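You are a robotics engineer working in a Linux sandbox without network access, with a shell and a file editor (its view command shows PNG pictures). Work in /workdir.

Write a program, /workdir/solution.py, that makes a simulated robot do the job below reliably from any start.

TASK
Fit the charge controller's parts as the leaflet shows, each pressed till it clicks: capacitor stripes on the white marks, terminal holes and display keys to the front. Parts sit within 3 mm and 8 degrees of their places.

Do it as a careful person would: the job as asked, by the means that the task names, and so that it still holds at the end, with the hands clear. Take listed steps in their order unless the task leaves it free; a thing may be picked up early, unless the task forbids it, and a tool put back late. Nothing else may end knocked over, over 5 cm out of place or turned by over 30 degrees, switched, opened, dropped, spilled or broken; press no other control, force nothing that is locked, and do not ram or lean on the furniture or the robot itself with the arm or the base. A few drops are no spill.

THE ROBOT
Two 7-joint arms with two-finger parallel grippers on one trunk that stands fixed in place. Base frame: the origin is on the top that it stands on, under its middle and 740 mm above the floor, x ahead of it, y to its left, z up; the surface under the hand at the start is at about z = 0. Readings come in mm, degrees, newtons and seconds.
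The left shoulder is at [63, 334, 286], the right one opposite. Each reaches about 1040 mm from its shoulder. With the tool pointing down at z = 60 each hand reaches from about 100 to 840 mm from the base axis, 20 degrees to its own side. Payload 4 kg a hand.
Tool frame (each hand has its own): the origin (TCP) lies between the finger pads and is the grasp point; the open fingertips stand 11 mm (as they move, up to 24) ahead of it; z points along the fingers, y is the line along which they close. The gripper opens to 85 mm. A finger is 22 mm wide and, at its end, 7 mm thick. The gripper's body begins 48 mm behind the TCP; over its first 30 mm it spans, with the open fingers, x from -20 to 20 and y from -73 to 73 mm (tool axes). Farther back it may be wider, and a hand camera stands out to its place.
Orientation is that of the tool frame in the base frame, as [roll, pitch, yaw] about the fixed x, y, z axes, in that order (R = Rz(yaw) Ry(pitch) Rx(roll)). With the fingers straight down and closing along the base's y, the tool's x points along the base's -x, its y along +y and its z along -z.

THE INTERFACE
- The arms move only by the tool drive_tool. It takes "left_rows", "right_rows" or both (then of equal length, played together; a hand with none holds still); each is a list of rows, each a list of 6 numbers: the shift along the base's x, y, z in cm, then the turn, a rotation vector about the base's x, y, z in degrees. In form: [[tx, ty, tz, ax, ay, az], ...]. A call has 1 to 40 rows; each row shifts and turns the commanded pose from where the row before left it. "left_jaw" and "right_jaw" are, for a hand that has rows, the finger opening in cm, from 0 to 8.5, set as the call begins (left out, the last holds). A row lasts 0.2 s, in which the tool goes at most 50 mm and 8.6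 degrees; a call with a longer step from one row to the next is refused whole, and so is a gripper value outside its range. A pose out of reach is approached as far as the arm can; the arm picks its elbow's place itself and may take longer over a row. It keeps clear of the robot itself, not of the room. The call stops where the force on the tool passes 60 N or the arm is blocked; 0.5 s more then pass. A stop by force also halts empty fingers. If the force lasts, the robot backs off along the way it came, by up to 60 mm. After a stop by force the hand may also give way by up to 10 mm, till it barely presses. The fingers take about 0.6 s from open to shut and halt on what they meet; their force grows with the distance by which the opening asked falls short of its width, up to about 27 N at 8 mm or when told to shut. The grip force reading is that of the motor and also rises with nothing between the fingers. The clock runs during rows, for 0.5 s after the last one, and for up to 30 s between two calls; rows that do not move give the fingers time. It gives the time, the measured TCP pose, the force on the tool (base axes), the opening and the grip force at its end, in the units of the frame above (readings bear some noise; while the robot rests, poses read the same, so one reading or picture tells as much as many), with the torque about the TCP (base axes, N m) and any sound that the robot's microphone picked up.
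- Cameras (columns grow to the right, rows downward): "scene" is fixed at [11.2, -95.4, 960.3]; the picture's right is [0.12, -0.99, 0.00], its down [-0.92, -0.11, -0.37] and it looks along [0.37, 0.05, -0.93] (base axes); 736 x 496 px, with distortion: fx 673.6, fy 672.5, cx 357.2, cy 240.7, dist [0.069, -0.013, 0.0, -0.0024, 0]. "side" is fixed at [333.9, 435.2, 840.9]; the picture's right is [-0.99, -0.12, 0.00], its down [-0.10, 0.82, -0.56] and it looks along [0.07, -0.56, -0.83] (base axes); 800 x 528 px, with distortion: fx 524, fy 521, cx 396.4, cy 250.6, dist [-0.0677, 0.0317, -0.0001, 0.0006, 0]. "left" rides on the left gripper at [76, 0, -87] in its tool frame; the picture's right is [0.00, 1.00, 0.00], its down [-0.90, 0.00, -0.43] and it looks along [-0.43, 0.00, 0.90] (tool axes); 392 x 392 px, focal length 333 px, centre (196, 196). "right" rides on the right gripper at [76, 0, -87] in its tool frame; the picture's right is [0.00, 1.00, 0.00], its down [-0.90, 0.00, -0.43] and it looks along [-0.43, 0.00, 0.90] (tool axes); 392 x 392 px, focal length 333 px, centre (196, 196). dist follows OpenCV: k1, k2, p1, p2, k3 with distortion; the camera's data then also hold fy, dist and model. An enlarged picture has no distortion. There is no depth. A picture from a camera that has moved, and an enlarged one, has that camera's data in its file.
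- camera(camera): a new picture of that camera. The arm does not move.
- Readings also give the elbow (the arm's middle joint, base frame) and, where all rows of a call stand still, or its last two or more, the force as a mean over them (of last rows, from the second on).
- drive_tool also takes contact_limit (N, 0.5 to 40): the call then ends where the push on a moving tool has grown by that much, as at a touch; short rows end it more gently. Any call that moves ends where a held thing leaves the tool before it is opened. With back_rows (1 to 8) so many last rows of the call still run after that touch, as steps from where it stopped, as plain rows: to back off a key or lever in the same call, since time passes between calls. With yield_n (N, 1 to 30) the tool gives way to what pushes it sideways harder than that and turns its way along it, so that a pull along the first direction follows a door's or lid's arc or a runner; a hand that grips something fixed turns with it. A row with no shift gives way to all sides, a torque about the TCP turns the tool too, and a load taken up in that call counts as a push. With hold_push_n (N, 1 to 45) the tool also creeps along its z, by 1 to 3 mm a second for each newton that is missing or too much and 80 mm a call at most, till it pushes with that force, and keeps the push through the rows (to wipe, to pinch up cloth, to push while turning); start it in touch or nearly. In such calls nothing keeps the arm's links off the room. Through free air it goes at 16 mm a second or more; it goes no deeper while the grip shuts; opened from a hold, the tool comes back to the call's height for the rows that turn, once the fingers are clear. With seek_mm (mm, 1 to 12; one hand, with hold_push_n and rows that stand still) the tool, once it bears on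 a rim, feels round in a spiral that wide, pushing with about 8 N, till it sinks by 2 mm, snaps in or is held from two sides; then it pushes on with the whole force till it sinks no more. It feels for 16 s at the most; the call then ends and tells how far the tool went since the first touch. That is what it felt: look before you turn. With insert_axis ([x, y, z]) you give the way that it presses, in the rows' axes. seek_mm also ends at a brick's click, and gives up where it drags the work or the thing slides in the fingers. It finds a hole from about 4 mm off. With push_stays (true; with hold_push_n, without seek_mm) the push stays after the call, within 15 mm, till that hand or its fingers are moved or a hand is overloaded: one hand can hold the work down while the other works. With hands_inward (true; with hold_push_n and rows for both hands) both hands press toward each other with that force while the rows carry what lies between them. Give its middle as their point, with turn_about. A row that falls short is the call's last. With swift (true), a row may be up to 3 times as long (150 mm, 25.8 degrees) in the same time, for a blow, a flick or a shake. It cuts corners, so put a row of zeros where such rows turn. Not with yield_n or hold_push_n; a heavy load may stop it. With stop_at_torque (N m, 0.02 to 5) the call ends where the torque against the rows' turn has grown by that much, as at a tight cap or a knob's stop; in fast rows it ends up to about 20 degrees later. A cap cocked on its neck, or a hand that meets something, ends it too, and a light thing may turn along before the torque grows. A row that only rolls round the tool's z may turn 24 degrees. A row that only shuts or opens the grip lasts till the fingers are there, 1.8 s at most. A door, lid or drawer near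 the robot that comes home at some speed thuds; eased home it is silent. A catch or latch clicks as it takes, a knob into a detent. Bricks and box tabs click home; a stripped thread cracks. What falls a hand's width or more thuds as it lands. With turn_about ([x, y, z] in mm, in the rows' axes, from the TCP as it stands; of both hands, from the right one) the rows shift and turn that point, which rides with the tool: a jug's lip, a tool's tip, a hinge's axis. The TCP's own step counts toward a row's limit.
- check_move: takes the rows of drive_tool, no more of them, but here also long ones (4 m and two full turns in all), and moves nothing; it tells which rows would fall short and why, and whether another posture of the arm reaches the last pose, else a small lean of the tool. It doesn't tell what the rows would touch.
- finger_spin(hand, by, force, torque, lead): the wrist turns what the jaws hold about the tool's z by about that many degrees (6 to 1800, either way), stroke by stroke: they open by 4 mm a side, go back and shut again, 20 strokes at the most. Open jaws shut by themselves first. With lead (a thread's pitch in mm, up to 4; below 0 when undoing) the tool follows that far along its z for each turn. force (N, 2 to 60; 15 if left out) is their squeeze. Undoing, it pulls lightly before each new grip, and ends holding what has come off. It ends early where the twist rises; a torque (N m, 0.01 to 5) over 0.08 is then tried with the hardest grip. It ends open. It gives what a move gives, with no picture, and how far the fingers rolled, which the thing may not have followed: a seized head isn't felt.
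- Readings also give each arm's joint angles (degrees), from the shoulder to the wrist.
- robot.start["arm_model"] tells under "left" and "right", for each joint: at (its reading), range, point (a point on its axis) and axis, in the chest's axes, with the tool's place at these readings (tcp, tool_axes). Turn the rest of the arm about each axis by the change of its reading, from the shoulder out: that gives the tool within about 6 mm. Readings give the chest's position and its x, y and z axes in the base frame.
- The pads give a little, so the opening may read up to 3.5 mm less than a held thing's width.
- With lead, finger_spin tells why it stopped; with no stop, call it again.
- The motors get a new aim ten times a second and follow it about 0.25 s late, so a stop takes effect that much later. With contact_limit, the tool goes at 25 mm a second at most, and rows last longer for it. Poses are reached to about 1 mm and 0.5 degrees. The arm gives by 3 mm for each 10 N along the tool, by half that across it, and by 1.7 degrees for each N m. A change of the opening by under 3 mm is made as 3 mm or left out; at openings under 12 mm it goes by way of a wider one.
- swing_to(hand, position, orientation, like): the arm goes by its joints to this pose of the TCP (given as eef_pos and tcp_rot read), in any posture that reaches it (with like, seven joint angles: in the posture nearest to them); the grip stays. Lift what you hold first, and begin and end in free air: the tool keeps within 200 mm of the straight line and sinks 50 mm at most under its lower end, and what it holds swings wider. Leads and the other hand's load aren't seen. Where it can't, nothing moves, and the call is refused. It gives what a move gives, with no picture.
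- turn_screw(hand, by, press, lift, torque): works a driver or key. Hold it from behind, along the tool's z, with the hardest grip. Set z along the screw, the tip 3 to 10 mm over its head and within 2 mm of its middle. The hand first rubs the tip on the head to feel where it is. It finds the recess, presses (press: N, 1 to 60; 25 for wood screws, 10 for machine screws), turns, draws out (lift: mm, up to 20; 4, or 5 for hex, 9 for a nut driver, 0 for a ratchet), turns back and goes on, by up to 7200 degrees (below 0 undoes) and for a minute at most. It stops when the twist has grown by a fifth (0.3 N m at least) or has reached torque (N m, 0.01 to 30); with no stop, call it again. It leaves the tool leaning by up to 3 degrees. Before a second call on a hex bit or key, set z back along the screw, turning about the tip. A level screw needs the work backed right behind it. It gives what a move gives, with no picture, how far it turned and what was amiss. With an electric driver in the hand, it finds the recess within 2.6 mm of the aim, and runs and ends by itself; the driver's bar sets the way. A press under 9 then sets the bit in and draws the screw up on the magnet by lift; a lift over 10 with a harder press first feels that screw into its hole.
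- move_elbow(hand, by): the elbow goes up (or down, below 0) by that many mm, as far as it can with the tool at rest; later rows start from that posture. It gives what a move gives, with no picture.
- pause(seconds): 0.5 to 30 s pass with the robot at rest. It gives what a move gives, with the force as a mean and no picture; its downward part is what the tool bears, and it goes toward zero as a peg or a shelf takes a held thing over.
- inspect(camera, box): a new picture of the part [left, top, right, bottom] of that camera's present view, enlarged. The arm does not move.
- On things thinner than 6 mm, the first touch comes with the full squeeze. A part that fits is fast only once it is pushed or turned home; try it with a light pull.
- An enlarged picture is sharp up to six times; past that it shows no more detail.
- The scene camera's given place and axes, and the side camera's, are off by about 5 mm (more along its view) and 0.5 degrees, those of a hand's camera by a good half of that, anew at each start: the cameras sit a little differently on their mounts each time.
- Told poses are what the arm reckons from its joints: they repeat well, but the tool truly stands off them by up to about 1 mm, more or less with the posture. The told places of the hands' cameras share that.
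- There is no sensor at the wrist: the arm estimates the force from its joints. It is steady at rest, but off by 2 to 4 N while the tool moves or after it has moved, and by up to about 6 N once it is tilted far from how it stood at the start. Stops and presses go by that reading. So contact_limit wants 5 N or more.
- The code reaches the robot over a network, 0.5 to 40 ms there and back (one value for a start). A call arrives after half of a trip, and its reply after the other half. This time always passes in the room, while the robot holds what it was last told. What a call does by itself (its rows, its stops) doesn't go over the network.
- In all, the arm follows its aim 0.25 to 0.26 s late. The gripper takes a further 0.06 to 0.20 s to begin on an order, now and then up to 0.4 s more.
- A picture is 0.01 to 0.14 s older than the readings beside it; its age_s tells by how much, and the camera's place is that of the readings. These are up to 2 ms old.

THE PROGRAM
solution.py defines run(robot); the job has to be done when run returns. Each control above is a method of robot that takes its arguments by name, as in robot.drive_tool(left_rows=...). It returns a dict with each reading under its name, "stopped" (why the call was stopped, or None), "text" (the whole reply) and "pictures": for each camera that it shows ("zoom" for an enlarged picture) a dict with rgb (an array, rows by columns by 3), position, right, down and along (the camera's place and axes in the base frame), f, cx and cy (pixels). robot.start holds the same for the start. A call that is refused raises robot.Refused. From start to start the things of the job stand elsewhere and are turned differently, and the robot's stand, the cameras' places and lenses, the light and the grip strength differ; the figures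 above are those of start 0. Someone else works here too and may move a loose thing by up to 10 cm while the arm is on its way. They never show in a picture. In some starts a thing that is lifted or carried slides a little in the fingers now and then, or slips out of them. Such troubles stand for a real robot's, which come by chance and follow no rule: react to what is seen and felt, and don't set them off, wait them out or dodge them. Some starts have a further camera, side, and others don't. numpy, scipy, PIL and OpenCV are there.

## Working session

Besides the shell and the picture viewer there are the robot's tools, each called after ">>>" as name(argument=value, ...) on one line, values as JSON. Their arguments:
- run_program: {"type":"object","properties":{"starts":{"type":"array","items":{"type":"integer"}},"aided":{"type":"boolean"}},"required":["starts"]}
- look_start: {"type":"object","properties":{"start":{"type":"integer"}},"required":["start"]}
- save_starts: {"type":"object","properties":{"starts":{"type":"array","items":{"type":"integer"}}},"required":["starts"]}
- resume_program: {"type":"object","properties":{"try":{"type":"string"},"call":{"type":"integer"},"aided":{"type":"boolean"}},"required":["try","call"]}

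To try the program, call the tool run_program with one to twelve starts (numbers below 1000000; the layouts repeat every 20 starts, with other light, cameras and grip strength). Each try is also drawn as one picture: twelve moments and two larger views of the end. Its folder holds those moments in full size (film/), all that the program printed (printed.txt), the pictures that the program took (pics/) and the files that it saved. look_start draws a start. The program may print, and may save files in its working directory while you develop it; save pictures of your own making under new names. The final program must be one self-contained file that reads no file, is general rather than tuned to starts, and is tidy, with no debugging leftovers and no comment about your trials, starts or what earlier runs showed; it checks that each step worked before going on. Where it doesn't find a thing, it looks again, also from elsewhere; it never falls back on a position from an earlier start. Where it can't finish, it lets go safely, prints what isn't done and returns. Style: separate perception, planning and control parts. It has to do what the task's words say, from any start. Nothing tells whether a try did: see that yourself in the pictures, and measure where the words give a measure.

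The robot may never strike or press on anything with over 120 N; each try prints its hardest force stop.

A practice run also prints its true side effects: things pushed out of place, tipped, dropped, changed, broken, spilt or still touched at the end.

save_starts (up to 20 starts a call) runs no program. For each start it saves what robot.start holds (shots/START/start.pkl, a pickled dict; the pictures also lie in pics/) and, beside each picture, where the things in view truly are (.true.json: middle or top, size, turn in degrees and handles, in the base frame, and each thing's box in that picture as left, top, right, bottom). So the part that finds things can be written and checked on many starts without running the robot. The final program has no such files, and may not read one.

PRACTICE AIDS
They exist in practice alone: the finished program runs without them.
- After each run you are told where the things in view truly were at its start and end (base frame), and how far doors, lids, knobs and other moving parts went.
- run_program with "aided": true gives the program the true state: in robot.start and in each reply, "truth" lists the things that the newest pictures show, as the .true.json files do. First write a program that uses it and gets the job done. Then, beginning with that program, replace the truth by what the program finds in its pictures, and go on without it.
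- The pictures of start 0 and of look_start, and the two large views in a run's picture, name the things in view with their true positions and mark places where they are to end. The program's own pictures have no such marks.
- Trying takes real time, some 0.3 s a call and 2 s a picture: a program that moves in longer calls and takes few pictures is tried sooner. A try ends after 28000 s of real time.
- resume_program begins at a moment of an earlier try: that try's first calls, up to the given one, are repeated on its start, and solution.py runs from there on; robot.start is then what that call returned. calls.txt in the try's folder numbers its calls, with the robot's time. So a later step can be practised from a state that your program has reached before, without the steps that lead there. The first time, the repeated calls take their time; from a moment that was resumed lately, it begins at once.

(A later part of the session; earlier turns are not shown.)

>>> run_program(starts=[58,59,60,61,62,63,64,65,66,67], aided=true)

```text
start 58: the program ran to its end; ended at 760 s after 432 calls; force stops 0; side effects: none; picture: runs/019_start58/film.png
truly, at the start (base frame, mm): red fuse middle [330.0, -347.0, 15.0], turned -66.0 degrees; yellow fuse middle [263.0, 197.0, 15.0], turned -89.0 degrees; buzzer middle [310.0, -301.0, 15.0], turned -66.0 degrees; display module middle [401.0, -370.0, 14.0], turned -66.0 degrees; green terminal block middle [264.0, 147.0, 15.0], turned 91.0 degrees; grey terminal block middle [318.0, 198.0, 15.0], turned -89.0 degrees; blue terminal block middle [263.0, 247.0, 15.0], turned -89.0 degrees; menu knob middle [351.0, -392.0, 20.0], turned -66.0 degrees; relay middle [318.0, 248.0, 21.0], turned -89.0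 degrees; relay middle [319.0, 148.0, 21.0], turned 91.0 degrees; ring choke middle [360.0, -279.0, 24.0], turned -66.0 degrees; heat sink middle [431.0, -302.0, 25.0], turned -66.0 degrees; heat sink middle [451.0, -348.0, 25.0], turned -66.0 degrees; capacitor middle [373.0, 249.0, 25.0], turned -89.0 degrees; capacitor middle [373.0, 199.0, 25.0], turned 91.0 degrees; capacitor middle [411.0, -256.0, 25.0], turned -66.0 degrees
truly, at the end (base frame, mm): red fuse middle [295.0, -65.0, 43.0], turned 90.0 degrees; yellow fuse middle [295.0, -94.0, 43.0], turned -90.0 degrees; buzzer middle [295.0, -118.0, 33.0], turned 90.0 degrees; display module middle [337.0, -123.0, 40.0], turned -90.0 degrees; green terminal block middle [295.0, 21.0, 43.0], turned -90.0 degrees; grey terminal block middle [295.0, -6.0, 43.0], turned -90.0 degrees; blue terminal block middle [295.0, -33.0, 43.0], turned -90.0 degrees; menu knob middle [295.0, -142.0, 48.0], turned 90.0 degrees; relay middle [337.0, 13.0, 39.0], turned -90.0 degrees; relay middle [337.0, -29.0, 39.0], turned -90.0 degrees; ring choke middle [337.0, -71.0, 42.0], turned 90.0 degrees; heat sink middle [377.0, -85.0, 43.0], turned 90.0 degrees; heat sink middle [377.0, -127.0, 43.0], turned 90.0 degrees; capacitor middle [377.0, 19.0, 43.0], turned -95.0 degrees; capacitor middle [377.0, -12.0, 43.0], turned -93.0 degrees; capacitor middle [377.0, -43.0, 43.0], turned -90.0 degrees
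heat sink: it is not between the fingers
All parts are fitted.
clicked 16 rim 8 calls 432

start 59: the program ran to its end; ended at 1179 s after 623 calls; force stops 0; side effects: none; picture: runs/019_start59/film.png
truly, at the start (base frame, mm): red fuse middle [339.0, -290.0, 15.0], turned -116.0 degrees; yellow fuse middle [325.0, 174.0, 15.0], turned -70.0 degrees; buzzer middle [362.0, -245.0, 15.0], turned -116.0 degrees; display module middle [367.0, -359.0, 14.0], turned -116.0 degrees; green terminal block middle [341.0, 127.0, 15.0], turned 110.0 degrees; grey terminal block middle [376.0, 193.0, 15.0], turned -70.0 degrees; blue terminal block middle [308.0, 221.0, 15.0], turned -70.0 degrees; menu knob middle [317.0, -335.0, 20.0], turned -116.0 degrees; relay middle [360.0, 240.0, 21.0], turned -70.0 degrees; relay middle [393.0, 146.0, 21.0], turned 110.0 degrees; ring choke middle [411.0, -270.0, 24.0], turned -116.0 degrees; heat sink middle [438.0, -339.0, 25.0], turned -116.0 degrees; heat sink middle [416.0, -384.0, 25.0], turned -116.0 degrees; capacitor middle [411.0, 258.0, 25.0], turned -70.0 degrees; capacitor middle [428.0, 211.0, 25.0], turned 110.0 degrees; capacitor middle [460.0, -294.0, 25.0], turned -116.0 degrees
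truly, at the end (base frame, mm): red fuse middle [295.0, -65.0, 43.0], turned -90.0 degrees; yellow fuse middle [295.0, -94.0, 44.0], turned -90.0 degrees; buzzer middle [295.0, -118.0, 33.0], turned -90.0 degrees; display module middle [337.0, -123.0, 40.0], turned -90.0 degrees; green terminal block middle [295.0, 21.0, 43.0], turned -90.0 degrees; grey terminal block middle [295.0, -6.0, 43.0], turned -90.0 degrees; blue terminal block middle [295.0, -33.0, 43.0], turned -90.0 degrees; menu knob middle [295.0, -142.0, 48.0], turned -90.0 degrees; relay middle [337.0, 12.0, 39.0], turned -90.0 degrees; relay middle [337.0, -30.0, 39.0], turned -90.0 degrees; ring choke middle [337.0, -72.0, 42.0], turned -90.0 degrees; heat sink middle [377.0, -85.0, 43.0], turned -90.0 degrees; heat sink middle [377.0, -128.0, 43.0], turned -90.0 degrees; capacitor middle [377.0, 18.0, 43.0], turned -90.0 degrees; capacitor middle [377.0, -13.0, 43.0], turned -90.0 degrees; capacitor middle [377.0, -43.0, 43.0], turned -90.0 degrees
yellow fuse: it does not stand in its seat
capacitor: it slipped out of the fingers
475 ['===== capacitor'] REFUSED [ 32.4  21.2   3.4 124.8 -36.8   8.9  83.7] [ 27.63  21.89   0.   138.09 -86.48 -27.13  37.38]
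capacitor: it slipped out of the fingers
All parts are fitted.
clicked 16 rim 22 calls 622

start 60: the program ran to its end; ended at 791 s after 461 calls; force stops 0; side effects: none; picture: runs/019_start60/film.png
truly, at the start (base frame, mm): red fuse middle [362.0, -282.0, 15.0], turned -90.0 degrees; yellow fuse middle [326.0, 175.0, 15.0], turned -81.0 degrees; buzzer middle [362.0, -232.0, 15.0], turned -90.0 degrees; display module middle [418.0, -331.0, 14.0], turned -90.0 degrees; green terminal block middle [333.0, 126.0, 15.0], turned 99.0 degrees; grey terminal block middle [380.0, 183.0, 15.0], turned -81.0 degrees; blue terminal block middle [318.0, 225.0, 15.0], turned -81.0 degrees; menu knob middle [363.0, -332.0, 20.0], turned -90.0 degrees; relay middle [373.0, 233.0, 21.0], turned -81.0 degrees; relay middle [388.0, 134.0, 21.0], turned 99.0 degrees; ring choke middle [417.0, -231.0, 24.0], turned -90.0 degrees; heat sink middle [472.0, -281.0, 25.0], turned -90.0 degrees; heat sink middle [473.0, -331.0, 25.0], turned -90.0 degrees; capacitor middle [427.0, 241.0, 25.0], turned -81.0 degrees; capacitor middle [434.0, 192.0, 25.0], turned 99.0 degrees; capacitor middle [472.0, -231.0, 25.0], turned -90.0 degrees
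truly, at the end (base frame, mm): red fuse middle [295.0, -65.0, 43.0], turned 90.0 degrees; yellow fuse middle [295.0, -94.0, 43.0], turned -90.0 degrees; buzzer middle [295.0, -118.0, 33.0], turned -96.0 degrees; display module middle [337.0, -123.0, 40.0], turned -90.0 degrees; green terminal block middle [295.0, 21.0, 43.0], turned -90.0 degrees; grey terminal block middle [295.0, -6.0, 43.0], turned -90.0 degrees; blue terminal block middle [295.0, -33.0, 43.0], turned -90.0 degrees; menu knob middle [295.0, -142.0, 48.0], turned 69.0 degrees; relay middle [337.0, 12.0, 39.0], turned -90.0 degrees; relay middle [337.0, -30.0, 39.0], turned -90.0 degrees; ring choke middle [337.0, -72.0, 42.0], turned 90.0 degrees; heat sink middle [377.0, -85.0, 43.0], turned 90.0 degrees; heat sink middle [377.0, -127.0, 43.0], turned -90.0 degrees; capacitor middle [377.0, 18.0, 43.0], turned -88.0 degrees; capacitor middle [377.0, -13.0, 43.0], turned -90.0 degrees; capacitor middle [377.0, -43.0, 43.0], turned -89.0 degrees
menu knob: it is not between the fingers
All parts are fitted.
clicked 16 rim 18 calls 461

start 61: the program ran to its end; ended at 721 s after 400 calls; force stops 0; side effects: none; picture: runs/019_start61/film.png
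truly, at the start (base frame, mm): red fuse middle [247.0, -295.0, 15.0], turned -116.0 degrees; yellow fuse middle [180.0, 197.0, 15.0], turned -88.0 degrees; buzzer middle [269.0, -250.0, 15.0], turned -116.0 degrees; display module middle [274.0, -364.0, 14.0], turned -116.0 degrees; green terminal block middle [182.0, 147.0, 15.0], turned 92.0 degrees; grey terminal block middle [235.0, 198.0, 15.0], turned -88.0 degrees; blue terminal block middle [179.0, 247.0, 15.0], turned -88.0 degrees; menu knob middle [224.0, -339.0, 20.0], turned -116.0 degrees; relay middle [234.0, 248.0, 21.0], turned -88.0 degrees; relay middle [237.0, 148.0, 21.0], turned 92.0 degrees; ring choke middle [318.0, -274.0, 24.0], turned -116.0 degrees; heat sink middle [345.0, -344.0, 25.0], turned -116.0 degrees; heat sink middle [323.0, -388.0, 25.0], turned -116.0 degrees; capacitor middle [289.0, 250.0, 25.0], turned -88.0 degrees; capacitor middle [290.0, 200.0, 25.0], turned 92.0 degrees; capacitor middle [367.0, -299.0, 25.0], turned -116.0 degrees
truly, at the end (base frame, mm): red fuse middle [295.0, -66.0, 43.0], turned -90.0 degrees; yellow fuse middle [295.0, -94.0, 43.0], turned -90.0 degrees; buzzer middle [295.0, -118.0, 33.0], turned -90.0 degrees; display module middle [337.0, -123.0, 40.0], turned -90.0 degrees; green terminal block middle [295.0, 20.0, 43.0], turned -90.0 degrees; grey terminal block middle [295.0, -6.0, 43.0], turned -90.0 degrees; blue terminal block middle [295.0, -34.0, 43.0], turned -90.0 degrees; menu knob middle [295.0, -142.0, 48.0], turned -90.0 degrees; relay middle [337.0, 12.0, 39.0], turned -90.0 degrees; relay middle [337.0, -30.0, 39.0], turned -90.0 degrees; ring choke middle [337.0, -72.0, 42.0], turned -90.0 degrees; heat sink middle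 [377.0, -86.0, 43.0], turned -90.0 degrees; heat sink middle [377.0, -127.0, 43.0], turned 90.0 degrees; capacitor middle [377.0, 18.0, 43.0], turned -90.0 degrees; capacitor middle [377.0, -13.0, 43.0], turned -90.0 degrees; capacitor middle [377.0, -44.0, 43.0], turned -89.0 degrees
112 ['===== display module'] REFUSED [  42.9   24.8   73.   136.2  -29.9   51.1 -153.8] [ 33.    25.53  -0.   113.09  -7.17  50.03 152.05]
All parts are fitted.
clicked 16 rim 7 calls 399

start 62: the program ran to its end; ended at 696 s after 408 calls; force stops 0; side effects: none; picture: runs/019_start62/film.png
truly, at the start (base frame, mm): red fuse middle [348.0, -311.0, 15.0], turned -73.0 degrees; yellow fuse middle [337.0, 192.0, 15.0], turned -109.0 degrees; buzzer middle [334.0, -263.0, 15.0], turned -73.0 degrees; display module middle [415.0, -343.0, 14.0], turned -73.0 degrees; green terminal block middle [321.0, 145.0, 15.0], turned 71.0 degrees; grey terminal block middle [389.0, 174.0, 15.0], turned -109.0 degrees; blue terminal block middle [353.0, 239.0, 15.0], turned -109.0 degrees; menu knob middle [363.0, -359.0, 20.0], turned -73.0 degrees; relay middle [405.0, 222.0, 21.0], turned -109.0 degrees; relay middle [373.0, 127.0, 21.0], turned 71.0 degrees; ring choke middle [386.0, -247.0, 24.0], turned -73.0 degrees; heat sink middle [453.0, -279.0, 25.0], turned -73.0 degrees; heat sink middle [468.0, -327.0, 25.0], turned -73.0 degrees; capacitor middle [457.0, 204.0, 25.0], turned -109.0 degrees; capacitor middle [441.0, 157.0, 25.0], turned 71.0 degrees; capacitor middle [439.0, -231.0, 25.0], turned -73.0 degrees
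truly, at the end (base frame, mm): red fuse middle [295.0, -65.0, 43.0], turned -90.0 degrees; yellow fuse middle [295.0, -94.0, 43.0], turned -90.0 degrees; buzzer middle [295.0, -118.0, 33.0], turned 90.0 degrees; display module middle [337.0, -123.0, 40.0], turned -90.0 degrees; green terminal block middle [295.0, 21.0, 43.0], turned -90.0 degrees; grey terminal block middle [295.0, -6.0, 43.0], turned -90.0 degrees; blue terminal block middle [295.0, -33.0, 43.0], turned -90.0 degrees; menu knob middle [295.0, -142.0, 48.0], turned 90.0 degrees; relay middle [337.0, 13.0, 39.0], turned -90.0 degrees; relay middle [337.0, -29.0, 39.0], turned -90.0 degrees; ring choke middle [337.0, -71.0, 42.0], turned 90.0 degrees; heat sink middle [377.0, -85.0, 43.0], turned -90.0 degrees; heat sink middle [377.0, -127.0, 43.0], turned 90.0 degrees; capacitor middle [377.0, 19.0, 43.0], turned -90.0 degrees; capacitor middle [377.0, -12.0, 43.0], turned -90.0 degrees; capacitor middle [377.0, -43.0, 43.0], turned -91.0 degrees
All parts are fitted.
clicked 16 rim 9 calls 408

start 63: the program ran to its end; ended at 725 s after 440 calls; force stops 0; side effects: none; picture: runs/019_start63/film.png
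truly, at the start (base frame, mm): red fuse middle [373.0, -288.0, 15.0], turned -88.0 degrees; yellow fuse middle [289.0, 224.0, 15.0], turned -99.0 degrees; buzzer middle [371.0, -239.0, 15.0], turned -88.0 degrees; display module middle [430.0, -336.0, 14.0], turned -88.0 degrees; green terminal block middle [282.0, 174.0, 15.0], turned 81.0 degrees; grey terminal block middle [343.0, 216.0, 15.0], turned -99.0 degrees; blue terminal block middle [297.0, 273.0, 15.0], turned -99.0 degrees; menu knob middle [375.0, -338.0, 20.0], turned -88.0 degrees; relay middle [351.0, 265.0, 21.0], turned -99.0 degrees; relay middle [336.0, 166.0, 21.0], turned 81.0 degrees; ring choke middle [426.0, -237.0, 24.0], turned -88.0 degrees; heat sink middle [483.0, -284.0, 25.0], turned -88.0 degrees; heat sink middle [485.0, -334.0, 25.0], turned -88.0 degrees; capacitor middle [405.0, 257.0, 25.0], turned -99.0 degrees; capacitor middle [398.0, 207.0, 25.0], turned 81.0 degrees; capacitor middle [481.0, -234.0, 25.0], turned -88.0 degrees
truly, at the end (base frame, mm): red fuse middle [295.0, -65.0, 43.0], turned -90.0 degrees; yellow fuse middle [295.0, -94.0, 43.0], turned -90.0 degrees; buzzer middle [295.0, -118.0, 33.0], turned 90.0 degrees; display module middle [337.0, -123.0, 40.0], turned -90.0 degrees; green terminal block middle [295.0, 21.0, 43.0], turned -90.0 degrees; grey terminal block middle [295.0, -6.0, 43.0], turned -90.0 degrees; blue terminal block middle [295.0, -33.0, 43.0], turned -90.0 degrees; menu knob middle [295.0, -142.0, 48.0], turned 78.0 degrees; relay middle [337.0, 13.0, 39.0], turned -90.0 degrees; relay middle [337.0, -29.0, 39.0], turned -90.0 degrees; ring choke middle [337.0, -71.0, 42.0], turned 90.0 degrees; heat sink middle [377.0,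 -85.0, 43.0], turned -90.0 degrees; heat sink middle [377.0, -127.0, 43.0], turned 90.0 degrees; capacitor middle [377.0, 19.0, 43.0], turned -90.0 degrees; capacitor middle [377.0, -12.0, 43.0], turned -90.0 degrees; capacitor middle [377.0, -43.0, 43.0], turned -90.0 degrees
All parts are fitted.
clicked 16 rim 15 calls 440

start 64: the program ran to its end; ended at 655 s after 389 calls; force stops 0; side effects: none; picture: runs/019_start64/film.png
truly, at the start (base frame, mm): red fuse middle [278.0, -289.0, 15.0], turned -121.0 degrees; yellow fuse middle [336.0, 197.0, 15.0], turned -75.0 degrees; buzzer middle [303.0, -246.0, 15.0], turned -121.0 degrees; display module middle [299.0, -360.0, 14.0], turned -121.0 degrees; green terminal block middle [349.0, 149.0, 15.0], turned 105.0 degrees; grey terminal block middle [389.0, 211.0, 15.0], turned -75.0 degrees; blue terminal block middle [323.0, 245.0, 15.0], turned -75.0 degrees; menu knob middle [252.0, -332.0, 20.0], turned -121.0 degrees; relay middle [377.0, 259.0, 21.0], turned -75.0 degrees; relay middle [402.0, 163.0, 21.0], turned 105.0 degrees; ring choke middle [351.0, -274.0, 24.0], turned -121.0 degrees; heat sink middle [372.0, -345.0, 25.0], turned -121.0 degrees; heat sink middle [347.0, -388.0, 25.0], turned -121.0 degrees; capacitor middle [430.0, 273.0, 25.0], turned -75.0 degrees; capacitor middle [442.0, 225.0, 25.0], turned 105.0 degrees; capacitor middle [398.0, -302.0, 25.0], turned -121.0 degrees
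truly, at the end (base frame, mm): red fuse middle [295.0, -65.0, 43.0], turned -90.0 degrees; yellow fuse middle [295.0, -94.0, 43.0], turned -90.0 degrees; buzzer middle [295.0, -118.0, 33.0], turned -90.0 degrees; display module middle [337.0, -123.0, 40.0], turned -90.0 degrees; green terminal block middle [295.0, 21.0, 43.0], turned -90.0 degrees; grey terminal block middle [295.0, -6.0, 43.0], turned -90.0 degrees; blue terminal block middle [295.0, -33.0, 43.0], turned -90.0 degrees; menu knob middle [295.0, -142.0, 48.0], turned -90.0 degrees; relay middle [337.0, 13.0, 39.0], turned -90.0 degrees; relay middle [337.0, -29.0, 39.0], turned -90.0 degrees; ring choke middle [337.0, -71.0, 42.0], turned -90.0 degrees; heat sink middle [377.0, -85.0, 43.0], turned -90.0 degrees; heat sink middle [377.0, -127.0, 43.0], turned -90.0 degrees; capacitor middle [377.0, 19.0, 43.0], turned -90.0 degrees; capacitor middle [377.0, -12.0, 43.0], turned -90.0 degrees; capacitor middle [377.0, -43.0, 43.0], turned -90.0 degrees
All parts are fitted.
clicked 16 rim 6 calls 389

start 65: the program ran to its end; ended at 649 s after 387 calls; force stops 0; side effects: none; picture: runs/019_start65/film.png
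truly, at the start (base frame, mm): red fuse middle [241.0, -295.0, 15.0], turned -89.0 degrees; yellow fuse middle [261.0, 199.0, 15.0], turned -91.0 degrees; buzzer middle [240.0, -245.0, 15.0], turned -89.0 degrees; display module middle [296.0, -344.0, 14.0], turned -89.0 degrees; green terminal block middle [260.0, 149.0, 15.0], turned 89.0 degrees; grey terminal block middle [316.0, 198.0, 15.0], turned -91.0 degrees; blue terminal block middle [262.0, 249.0, 15.0], turned -91.0 degrees; menu knob middle [241.0, -345.0, 20.0], turned -89.0 degrees; relay middle [317.0, 248.0, 21.0], turned -91.0 degrees; relay middle [315.0, 148.0, 21.0], turned 89.0 degrees; ring choke middle [295.0, -244.0, 24.0], turned -89.0 degrees; heat sink middle [351.0, -293.0, 25.0], turned -89.0 degrees; heat sink middle [351.0, -343.0, 25.0], turned -89.0 degrees; capacitor middle [372.0, 247.0, 25.0], turned -91.0 degrees; capacitor middle [371.0, 197.0, 25.0], turned 89.0 degrees; capacitor middle [350.0, -243.0, 25.0], turned -89.0 degrees
truly, at the end (base frame, mm): red fuse middle [295.0, -65.0, 43.0], turned -90.0 degrees; yellow fuse middle [295.0, -94.0, 43.0], turned -90.0 degrees; buzzer middle [295.0, -118.0, 33.0], turned -91.0 degrees; display module middle [337.0, -123.0, 40.0], turned -90.0 degrees; green terminal block middle [295.0, 21.0, 43.0], turned -90.0 degrees; grey terminal block middle [295.0, -6.0, 43.0], turned -90.0 degrees; blue terminal block middle [295.0, -33.0, 43.0], turned -90.0 degrees; menu knob middle [295.0, -142.0, 48.0], turned -90.0 degrees; relay middle [337.0, 13.0, 39.0], turned -90.0 degrees; relay middle [337.0, -29.0, 39.0], turned -90.0 degrees; ring choke middle [337.0, -71.0, 42.0], turned 90.0 degrees; heat sink middle [377.0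, -85.0, 43.0], turned -90.0 degrees; heat sink middle [377.0, -127.0, 43.0], turned -90.0 degrees; capacitor middle [377.0, 19.0, 43.0], turned -90.0 degrees; capacitor middle [377.0, -12.0, 43.0], turned -90.0 degrees; capacitor middle [377.0, -43.0, 43.0], turned -90.0 degrees
All parts are fitted.
clicked 16 rim 6 calls 387

start 66: the program ran to its end; ended at 644 s after 211 calls; force stops 0; side effects: none; picture: runs/019_start66/film.png
truly, at the start (base frame, mm): red fuse middle [268.0, -286.0, 15.0], turned -86.0 degrees; yellow fuse middle [338.0, 191.0, 15.0], turned -99.0 degrees; buzzer middle [265.0, -236.0, 15.0], turned -86.0 degrees; display module middle [326.0, -333.0, 14.0], turned -86.0 degrees; green terminal block middle [330.0, 141.0, 15.0], turned 81.0 degrees; grey terminal block middle [393.0, 182.0, 15.0], turned -99.0 degrees; blue terminal block middle [346.0, 240.0, 15.0], turned -99.0 degrees; menu knob middle [271.0, -336.0, 20.0], turned -86.0 degrees; relay middle [400.0, 232.0, 21.0], turned -99.0 degrees; relay middle [385.0, 133.0, 21.0], turned 81.0 degrees; ring choke middle [320.0, -233.0, 24.0], turned -86.0 degrees; heat sink middle [378.0, -279.0, 25.0], turned -86.0 degrees; heat sink middle [381.0, -329.0, 25.0], turned -86.0 degrees; capacitor middle [455.0, 223.0, 25.0], turned -99.0 degrees; capacitor middle [447.0, 174.0, 25.0], turned 81.0 degrees; capacitor middle [374.0, -229.0, 25.0], turned -86.0 degrees
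truly, at the end (base frame, mm): red fuse middle [295.0, -65.0, 43.0], turned -90.0 degrees; yellow fuse middle [338.0, 191.0, 15.0], turned -99.0 degrees; buzzer middle [265.0, -236.0, 15.0], turned -86.0 degrees; display module middle [326.0, -333.0, 14.0], turned -86.0 degrees; green terminal block middle [330.0, 141.0, 15.0], turned 81.0 degrees; grey terminal block middle [392.0, 182.0, 15.0], turned -99.0 degrees; blue terminal block middle [346.0, 240.0, 15.0], turned -99.0 degrees; menu knob middle [271.0, -336.0, 20.0], turned -86.0 degrees; relay middle [400.0, 232.0, 21.0], turned -99.0 degrees; relay middle [385.0, 133.0, 21.0], turned 81.0 degrees; ring choke middle [320.0, -233.0, 24.0], turned -86.0 degrees; heat sink middle [378.0, -279.0, 25.0], turned -86.0 degrees; heat sink middle [381.0, -329.0, 25.0], turned -86.0 degrees; capacitor middle [455.0, 223.0, 25.0], turned -99.0 degrees; capacitor middle [447.0, 174.0, 25.0], turned 81.0 degrees; capacitor middle [374.0, -229.0, 25.0], turned -86.0 degrees
yellow fuse: it slipped out of the fingers
Stopped: there is no way to take it up.
Not fitted: yellow fuse, buzzer, display module, green terminal block, grey terminal block, blue terminal block, menu knob, relay, relay, ring choke, heat sink, heat sink, capacitor, capacitor, capacitor.
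clicked 1 rim 2 calls 211

start 67: the program ran to its end; ended at 681 s after 410 calls; force stops 0; side effects: none; picture: runs/019_start67/film.png
truly, at the start (base frame, mm): red fuse middle [281.0, -303.0, 15.0], turned -124.0 degrees; yellow fuse middle [332.0, 160.0, 15.0], turned -51.0 degrees; buzzer middle [309.0, -262.0, 15.0], turned -124.0 degrees; display module middle [299.0, -375.0, 14.0], turned -124.0 degrees; green terminal block middle [363.0, 120.0, 15.0], turned 129.0 degrees; grey terminal block middle [375.0, 194.0, 15.0], turned -51.0 degrees; blue terminal block middle [301.0, 199.0, 15.0], turned -51.0 degrees; menu knob middle [254.0, -345.0, 20.0], turned -124.0 degrees; relay middle [344.0, 233.0, 21.0], turned -51.0 degrees; relay middle [406.0, 155.0, 21.0], turned 129.0 degrees; ring choke middle [355.0, -292.0, 24.0], turned -124.0 degrees; heat sink middle [373.0, -364.0, 25.0], turned -124.0 degrees; heat sink middle [345.0, -406.0, 25.0], turned -124.0 degrees; capacitor middle [387.0, 267.0, 25.0], turned -51.0 degrees; capacitor middle [418.0, 228.0, 25.0], turned 129.0 degrees; capacitor middle [401.0, -323.0, 25.0], turned -124.0 degrees
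truly, at the end (base frame, mm): red fuse middle [295.0, -65.0, 43.0], turned -90.0 degrees; yellow fuse middle [295.0, -94.0, 43.0], turned -90.0 degrees; buzzer middle [295.0, -119.0, 33.0], turned -90.0 degrees; display module middle [337.0, -123.0, 40.0], turned -90.0 degrees; green terminal block middle [295.0, 20.0, 43.0], turned -90.0 degrees; grey terminal block middle [295.0, -6.0, 43.0], turned -90.0 degrees; blue terminal block middle [295.0, -34.0, 43.0], turned -90.0 degrees; menu knob middle [295.0, -142.0, 48.0], turned -90.0 degrees; relay middle [337.0, 12.0, 39.0], turned -90.0 degrees; relay middle [337.0, -30.0, 39.0], turned -90.0 degrees; ring choke middle [337.0, -72.0, 42.0], turned -90.0 degrees; heat sink middle [377.0, -85.0, 43.0], turned -90.0 degrees; heat sink middle [377.0, -127.0, 43.0], turned -90.0 degrees; capacitor middle [377.0, 18.0, 43.0], turned -90.0 degrees; capacitor middle [377.0, -13.0, 43.0], turned -90.0 degrees; capacitor middle [377.0, -43.0, 43.0], turned -90.0 degrees
All parts are fitted.
clicked 16 rim 9 calls 410
```

```bash
cd /workdir && grep -v '^   #' runs/019_start66/log.txt | sed -n '/yellow/,$p' | cut -c1-170 | head -70
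```

```text
===== yellow fuse
plan board left 0.00 0.02 5.00 17.00 [296.19 -93.65  38.68]
above [-0.21 -0.23 -0.06  0.   -0.   -0.13] 1.00
at [ 0.5   0.08 -0.97  0.   -0.   -0.11] 0.92
TROUBLE it slipped out of the fingers
fixture right tray [ 0.12  0.03  0.01 -0.    0.   -0.04] 0.77
fixture board [-0.34  0.92  1.3  -0.03 -0.    0.19] 0.93
fixture left tray [ 0.09 -0.09  0.01 -0.01 -0.    0.01] 0.78
sightings [340.33 191.04  22.13] [288.22 334.99   9.83] [427.44 332.95   6.74]
loose [340.33 188.64  15.17] 88.10 9.79 0.61 322.04 0.45 0.35
loose [300.09 335.39   5.57] 1.39 -176.57 0.46 439.25 0.22 0.30
loose [433.19 337.5   11.6 ] 21.33 -172.04 0.28 492.07 0.27 0.39
sightings [339.53 190.53  22.26] [308.47 336.09   9.46] [341.35 372.51   9.24]
loose [305.14 335.53   5.57] 2.12 -177.42 0.42 396.85 0.20 0.29
loose [336.84 372.21   7.71] 164.57 2.98 0.31 501.11 0.30 0.22
sightings [339.89 191.89  21.87] [326.88 337.8    9.35]
loose [327.35 336.89   6.03] 0.28 2.94 0.40 438.05 0.24 0.31
sightings [339.75 191.09  22.51] [325.23 336.77   9.83]
sightings [340.07 191.81  21.66] [287.39 337.25   5.46]
sightings [338.1  191.26  20.36] [343.25 371.51   7.79]
sightings [353.9  340.68   6.01] [381.45 340.12   5.33]
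loose [342.9  335.63  11.66] 11.43 3.25 0.33 461.18 0.30 0.25
loose [381.38 340.73   5.43] 118.54 -179.25 0.21 485.77 0.15 0.29
sightings [339.51 191.    19.59] [432.17 341.27   8.75]
sightings [305.14 -93.71  39.04] [358.73  -2.22  38.46]
loose [296.44 -96.32  25.64] 30.37 -90.37 0.77 40.56 0.00 0.00
loose [356.57  -9.66  55.43] 15.00 -91.14 0.19 457.12 0.09 0.02
sightings [339.1  193.98  15.63] [339.42 189.54  21.9 ]
sightings [287.76 -93.67  39.78] [353.39  -2.88  39.25]
loose [294.68 -94.92  26.94] 19.45 90.52 0.97 32.93 0.00 0.00
sightings [288.01 -90.91  37.66] [354.2   -1.35  38.85]
sightings [395.02 122.85  18.18] [483.41  31.94  10.52]
loose [385.92 128.27  31.18] 91.55 81.57 0.49 369.93 0.62 0.57
```

View /workdir/runs/019_start66/film.png

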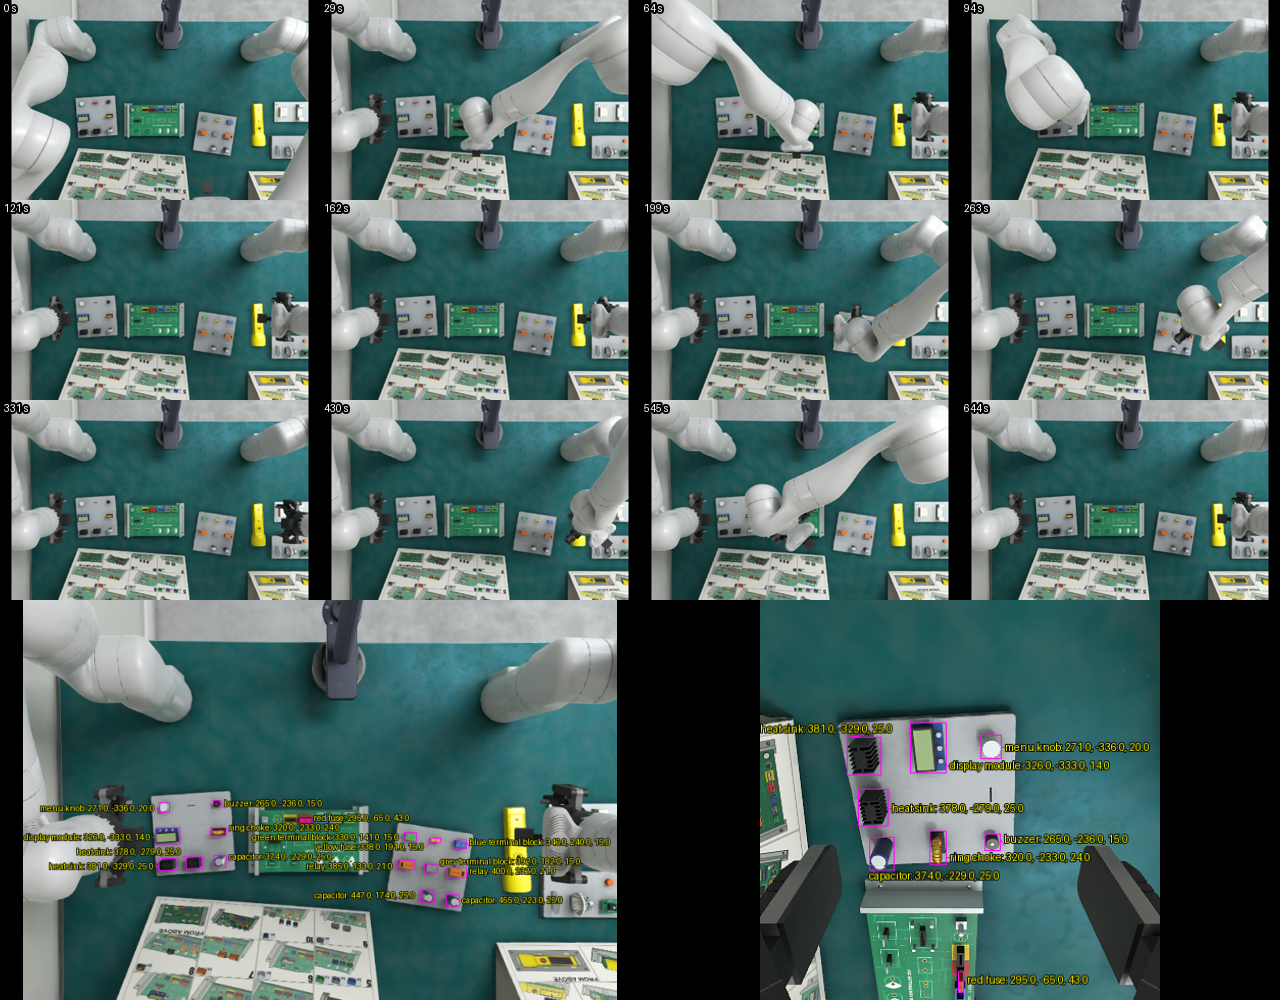

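```bash
cd /workdir && wc -l src/*.py && cat src/60_job.py
```

```text
    17 src/00_head.py
   263 src/10_geometry.py
   202 src/20_models.py
    58 src/30_perception.py
   140 src/31_edges.py
    64 src/32_search.py
    23 src/33_calib.py
    43 src/33_ground.py
   163 src/33_loose.py
   167 src/34_bench.py
    74 src/40_plan.py
    97 src/41_kin.py
   335 src/42_grasp.py
   147 src/50_arm.py
   301 src/60_job.py
  2094 total


class Job:
    """The steps of the work, each checked before the next."""

    STEPS = 30

    def __init__(self, robot):
        self.robot, self.bench = robot, Bench()
        self.arms = {side: Arm(robot, side) for side in REST}
        self.reach = {side: arm.kinematics for side, arm in self.arms.items()}

    def use(self, side, place=(0, 0, 0)):
        """The arm of that side, once the other is out of its way to that place."""
        arm = self.arms[side]
        other, = (each for each in self.arms.values() if each is not arm)
        aside = (RAISED if is_foreign(arm.kinematics, place) else REST)[other.side]
        if length(offset(other.pose, aside)[:3]) > 10:
            other.travel(aside)
        return arm

    def around(self, arm, *but):
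        """What an arm's camera may have in view, leaving out some things."""
        load = [(arm.load.kind.shape, arm.pose @ arm.held)] if arm.load and arm.load not in but else []
        return self.bench.things(*but) + [arm.fingers()] + load

    # Looking

    def survey(self):
        """Finds the board and the trays, and how the hands' cameras sit."""
        bench, board = self.bench, self.bench.board
        view = View(self.robot.start["pictures"]["scene"])
        bench.ground.note(view)
        for fixture in (board, *bench.trays):
            middle, headings = REGIONS[fixture.name]
            _, fixture.pose = locate(view, bench.contents(fixture), middle, 200, headings)
        self.sight(self.use(board.side), board, REGIONS[board.name][1])
        for tray in bench.trays:
            arm, views = self.use(tray.side), []
            for look in CALIBRATION_LOOKS:
                views.append(arm.peer(looking_at(board.pose[:3, 3], *look), board.pose[:3, 3], 125))
                bench.ground.note(views[-1])
            arm.correction, board.pose, support = calibrate(views, board.pose)
            note("cal", arm.side, offset(np.eye(4), arm.correction), board.pose[:3, 3], heading(board.pose), support)
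            self.sight(arm, tray, REGIONS[tray.name][1])

    def sight(self, arm, fixture, headings=None):
        """Looks for a fixture where it was last seen, and failing that from other places."""
        region = REGIONS[fixture.name][0]
        headings = heading(fixture.pose) + span(37.5, 7.5) if headings is None else headings
        middles = [np.r_[fixture.pose[:2, 3], region[2]], *(np.add(region, step) for step in SEARCH_STEPS)]
        for middle in middles:
            for _ in range(2):
                view = arm.peer(overview(middle, arm.kinematics))
                self.bench.ground.note(view)
                fit = find_fixture(view, self.bench.contents(fixture), middle, 130, headings)
                note("fixture", fixture.name, offset(fixture.pose, fit.pose), fit.support)
                centred = length((fit.pose[:3, 3] - middle)[:2]) < 35
                if centred and fit.support > 0.33:
                    fixture.pose = fit.pose
                    return
                if centred or fit.support < 0.25:
                    break
                middle = np.r_[fit.pose[:2, 3], region[2]]
        raise Setback(f"the {fixture.name} is not to be seen")

    def sight_close(self, arm, fixture):
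        """Refines a fixture's pose from just over it. Tells whether it is still there."""
        fit = find_again(arm.look(), fixture, self.around(arm, fixture))
        note("close", fixture.name, offset(fixture.pose, fit.pose), fit.support)
        if fit.support > 0.45:
            fixture.pose = fit.pose
        return fit.support > 0.45

    def sight_load(self, arm):
        """Finds where the part now sits between the fingers."""
        kind = arm.load.kind
        note("CUR", arm.held)
        view = arm.look(kind.middle(arm.pose @ arm.held), 30)
        fit = find_held(view, kind, arm.held, self.around(arm, arm.load))
        note("hand", offset(view.tool @ arm.held, fit.pose), fit.support)
        if fit.support < 0.3:
            raise Setback("it has turned in the fingers")
        arm.held = inverse(view.tool) @ fit.pose

    def examine(self, part, album, point):
        """Looks at a point from several sides, and notes the part's pose if it lies there."""
        arm = self.use(side_of(point))
        tools = viewpoints(point, Relief(self.bench), arm.kinematics, 4)
        if len(tools) > 1:
            pose = find_loose([arm.peer(tool, point, 48) for tool in tools], album, point, self.bench.things())
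            if pose is not None:
                part.settle(pose)

    def hunt(self, part):
        """Seeks a part, round its last known place and then all over the bench."""
        for fixture in sorted((self.bench.board, *self.bench.trays), key=lambda each: each.side == side_of(part.last)):
            self.sight(self.use(fixture.side), fixture)
        album, tried = Album(part.kind), []
        for middle, angles, count in hunting_order(part.last):
            arm = self.use(side_of(middle))
            tool = overview(middle, arm.kinematics, angles)
            if arm.kinematics.posture(tool)[1] is None:
                continue
            view = arm.peer(tool)
            self.bench.ground.note(view)
            points = sightings(view, album, self.bench, arm.fingers(), part.last)
            note("sightings", *points[:count])
            for point in points[:count]:
                if all(length((point - other)[:2]) > 10 for other in tried):
                    tried.append(point)
                    self.examine(part, album, point)
                    if part.pose is not None:
                        return
        raise Lost("it is nowhere to be seen")

    def review(self):
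        """Looks at each fitted part again. One that isn't seen home in its seat is to be sought."""
        board = self.bench.board
        arm = self.use(board.side)
        arm.peer(looking_at(board.pose[:3, 3], *REVIEW_LOOK))
        if not self.sight_close(arm, board):
            self.sight(arm, board)
            arm.peer(looking_at(board.pose[:3, 3], *REVIEW_LOOK))
        for part in self.bench.parts:
            middle = part.kind.middle(part.pose)
            fit = find_proud(arm.look(middle, 35), part.kind, part.pose, self.around(arm, part))
            note("review", part.kind.name, offset(part.pose, fit.pose), fit.support)
            if fit.support < 0.35 or length(offset(part.pose, fit.pose)[:3]) > 2.5:
                part.lose(middle)

    # Handling

    def pick(self, arm, part, plan):
        """Takes a part up, and notes how it sits between the fingers."""
        kind, grasp, expected = part.kind, plan.grasp, part.pose
        tool = expected @ grasp.tool
        arm.travel(before(tool), tool)
        arm.move(before(tool), jaw=plan.opening)
        part.lose(kind.middle(expected))
        views = [arm.look(kind.middle(expected), 35)]
        fit = find_near(views, kind, expected, self.around(arm), 6)
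        note("above", offset(expected, fit.pose), fit.support)
        if fit.support < 0.4 or length(offset(expected, fit.pose)[:3]) > 5:
            raise Setback("it is not in its place")
        tool = fit.pose @ grasp.tool
        part.misses += (grasp.held,)
        if not (arm.move(shift(z=35) @ tool, contact_limit=15) and arm.move(tool, step=5, contact_limit=8)):
            raise Setback("the fingers met something")
        views.append(arm.look(kind.middle(fit.pose), 28))
        near = find_near(views[1:], kind, fit.pose, self.around(arm), 1.6)
        pose = find_near(views, kind, fit.pose, self.around(arm), 0).pose
        note("at", offset(fit.pose, pose), near.support)
        if near.support < 0.33:
            raise Setback("it is not between the fingers")
        arm.set_jaw(0)
        if abs(arm.opening - grasp.width) > 3:
            arm.set_jaw(plan.opening)
            raise Setback("the fingers did not get hold of it")
        part.misses, part.clicked = part.misses[:-1], False
        arm.load, arm.held, arm.width = part, squeezed(kind, inverse(views[-1].tool) @ pose), grasp.width
        arm.move(shift(z=kind.lead + 4) @ arm.aim, step=4, rest=0)

    def enter(self, arm, site):
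        """Feels the held part into a seat or a slot."""
        kind = arm.load.kind
        entered = min(kind.lead - 1.2, 4.5)
        arm.travel(*[site.pose @ inverse(arm.held)] * 2)
        arm.clicked = False
        for attempt, (across, along, force) in enumerate(FEELERS):
            arm.move(shift(z=kind.lead + 10) @ site.pose @ inverse(arm.held), step=5 if attempt else 40)
            if not self.sight_close(arm, site.fixture):
                self.sight(arm, site.fixture)
                arm.travel(*[site.pose @ inverse(arm.held)] * 2)
                continue
            self.sight_load(arm)
            tool = site.pose @ inverse(arm.held)
            tool = shift(*np.cross(tool[:3, 1], UP) * across + tool[:3, 1] * along) @ tool
            arm.move(shift(z=kind.lead + 2.5) @ tool, step=5)
            arm.move(shift(z=-3) @ tool, step=2, rest=0, contact_limit=6)
            note("touch", offset(site.pose, arm.pose @ arm.held))
            for push in sorted({10, force, 15 if kind.stiff else 10}):
                if arm.height_over(site) > entered and not arm.clicked:
                    arm.push(push)
                    note("rim", arm.height_over(site))
            if arm.height_over(site) <= entered or arm.clicked:
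                return
        raise Setback("it does not go in")

    def insert(self, arm, site):
        """Sets the held part in a site. In its seat it is pressed, as far as the grip bears it, till it clicks."""
        part = arm.load
        self.enter(arm, site)
        part.site = site
        for force in (15, 19, 23, 26) if part.seated else (8,):
            if not arm.clicked and arm.height_over(site) > -1.5:
                arm.push(force)
                note("push", force, arm.height_over(site), arm.clicked)
        part.clicked = arm.clicked and part.seated
        arm.release()

    def lay(self, arm, goal):
        """Lays the held part down on the table. It may roll or tip, so it is to be sought there."""
        part, tool = arm.load, goal @ inverse(arm.held)
        arm.travel(tool, tool)
        if arm.move(shift(z=15) @ tool, contact_limit=15):
            arm.move(shift(z=-4) @ tool, step=2, rest=0, contact_limit=5)
        note("laid", (arm.pose @ arm.held)[2, 3] - goal[2, 3])
        part.lose(part.kind.middle(goal))
        arm.release()

    def press(self, part):
        """Presses on the top of a part that stands in its seat, till it clicks."""
        kind, seat = part.kind, part.site
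        plan = Planner(self.bench, part, self.reach).press()
        if plan is None:
            raise Setback("there is no room to press on it")
        arm, tool = self.use(plan[0]), plan[1]
        arm.travel(before(tool), tool)
        arm.move(before(tool), jaw=0)
        fit = find_proud(arm.look(kind.middle(seat.pose), 35), kind, seat.pose, self.around(arm, part))
        note("seated", offset(seat.pose, fit.pose), fit.support)
        if fit.support < 0.4:
            part.lose(kind.middle(seat.pose))
            raise Setback("it does not stand in its seat")
        arm.clicked = False
        arm.move(shift(z=kind.lead + 4) @ tool)
        arm.move(shift(z=-3) @ tool, step=2, rest=0, contact_limit=6)
        for force in (15, 22, 29, 36):
            if not arm.clicked:
                arm.push(force)
                note("push", force, arm.pose[2, 3] - tool[2, 3], arm.clicked)
        part.clicked = arm.clicked
        arm.move(shift(z=25) @ arm.aim, step=10)

    def empty_hands(self):
        for arm in self.arms.values():
            if arm.load:
                planner = Planner(self.bench, arm.load, self.reach)
                self.lay(arm, planner.riddance(arm.side, arm.pose, arm.held, arm.width))

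    # The order of the work

    def advance(self, part):
        """Takes the next step towards fitting a part."""
        self.empty_hands()
        if part.pose is None:
            return self.hunt(part)
        if part.seated:
            return self.press(part)
        plan, site = Planner(self.bench, part, self.reach).next_move()
        if plan is None:
            raise Lost("there is no way to take it up")
        arm = self.use(plan.side, part.pose[:3, 3])
        note("plan", site and site.fixture.name, arm.side, 180 - lean(part.pose @ plan.grasp.tool), 180 - lean(plan.goal @ inverse(plan.grasp.held)), plan.grasp.width, plan.opening, plan.goal[:3, 3])
        self.pick(arm, part, plan)
        if site:
            self.insert(arm, site)
        else:
            self.lay(arm, plan.goal)

    def fit(self, part):
        note("=====", part.kind.name)
        for _ in range(self.STEPS):
            try:
                self.advance(part)
            except Setback as setback:
                note("TROUBLE", setback)
                print(f"{part.kind.name}: {setback}")
            if part.fitted:
                return
        raise Lost("it could not be fitted")

    def work(self):
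        self.survey()
        for _ in range(3):
            for part in self.bench.parts:
                if not part.fitted:
                    self.fit(part)
            self.review()
            if all(part.fitted for part in self.bench.parts):
                return

    def withdraw(self):
        """Lets go of anything held and takes both hands clear."""
        with suppress(Setback):
            self.empty_hands()
        for arm in self.arms.values():
            with suppress(Setback):
                arm.travel(REST[arm.side])


def run(robot):
    job = Job(robot)
    try:
        job.work()
    except (Setback, Lost) as trouble:
        print(f"Stopped: {trouble}.")
    job.withdraw()
    left = [part.kind.name for part in job.bench.parts if not part.fitted]
    print(f"Not fitted: {', '.join(left)}." if left else "All parts are fitted.")
```

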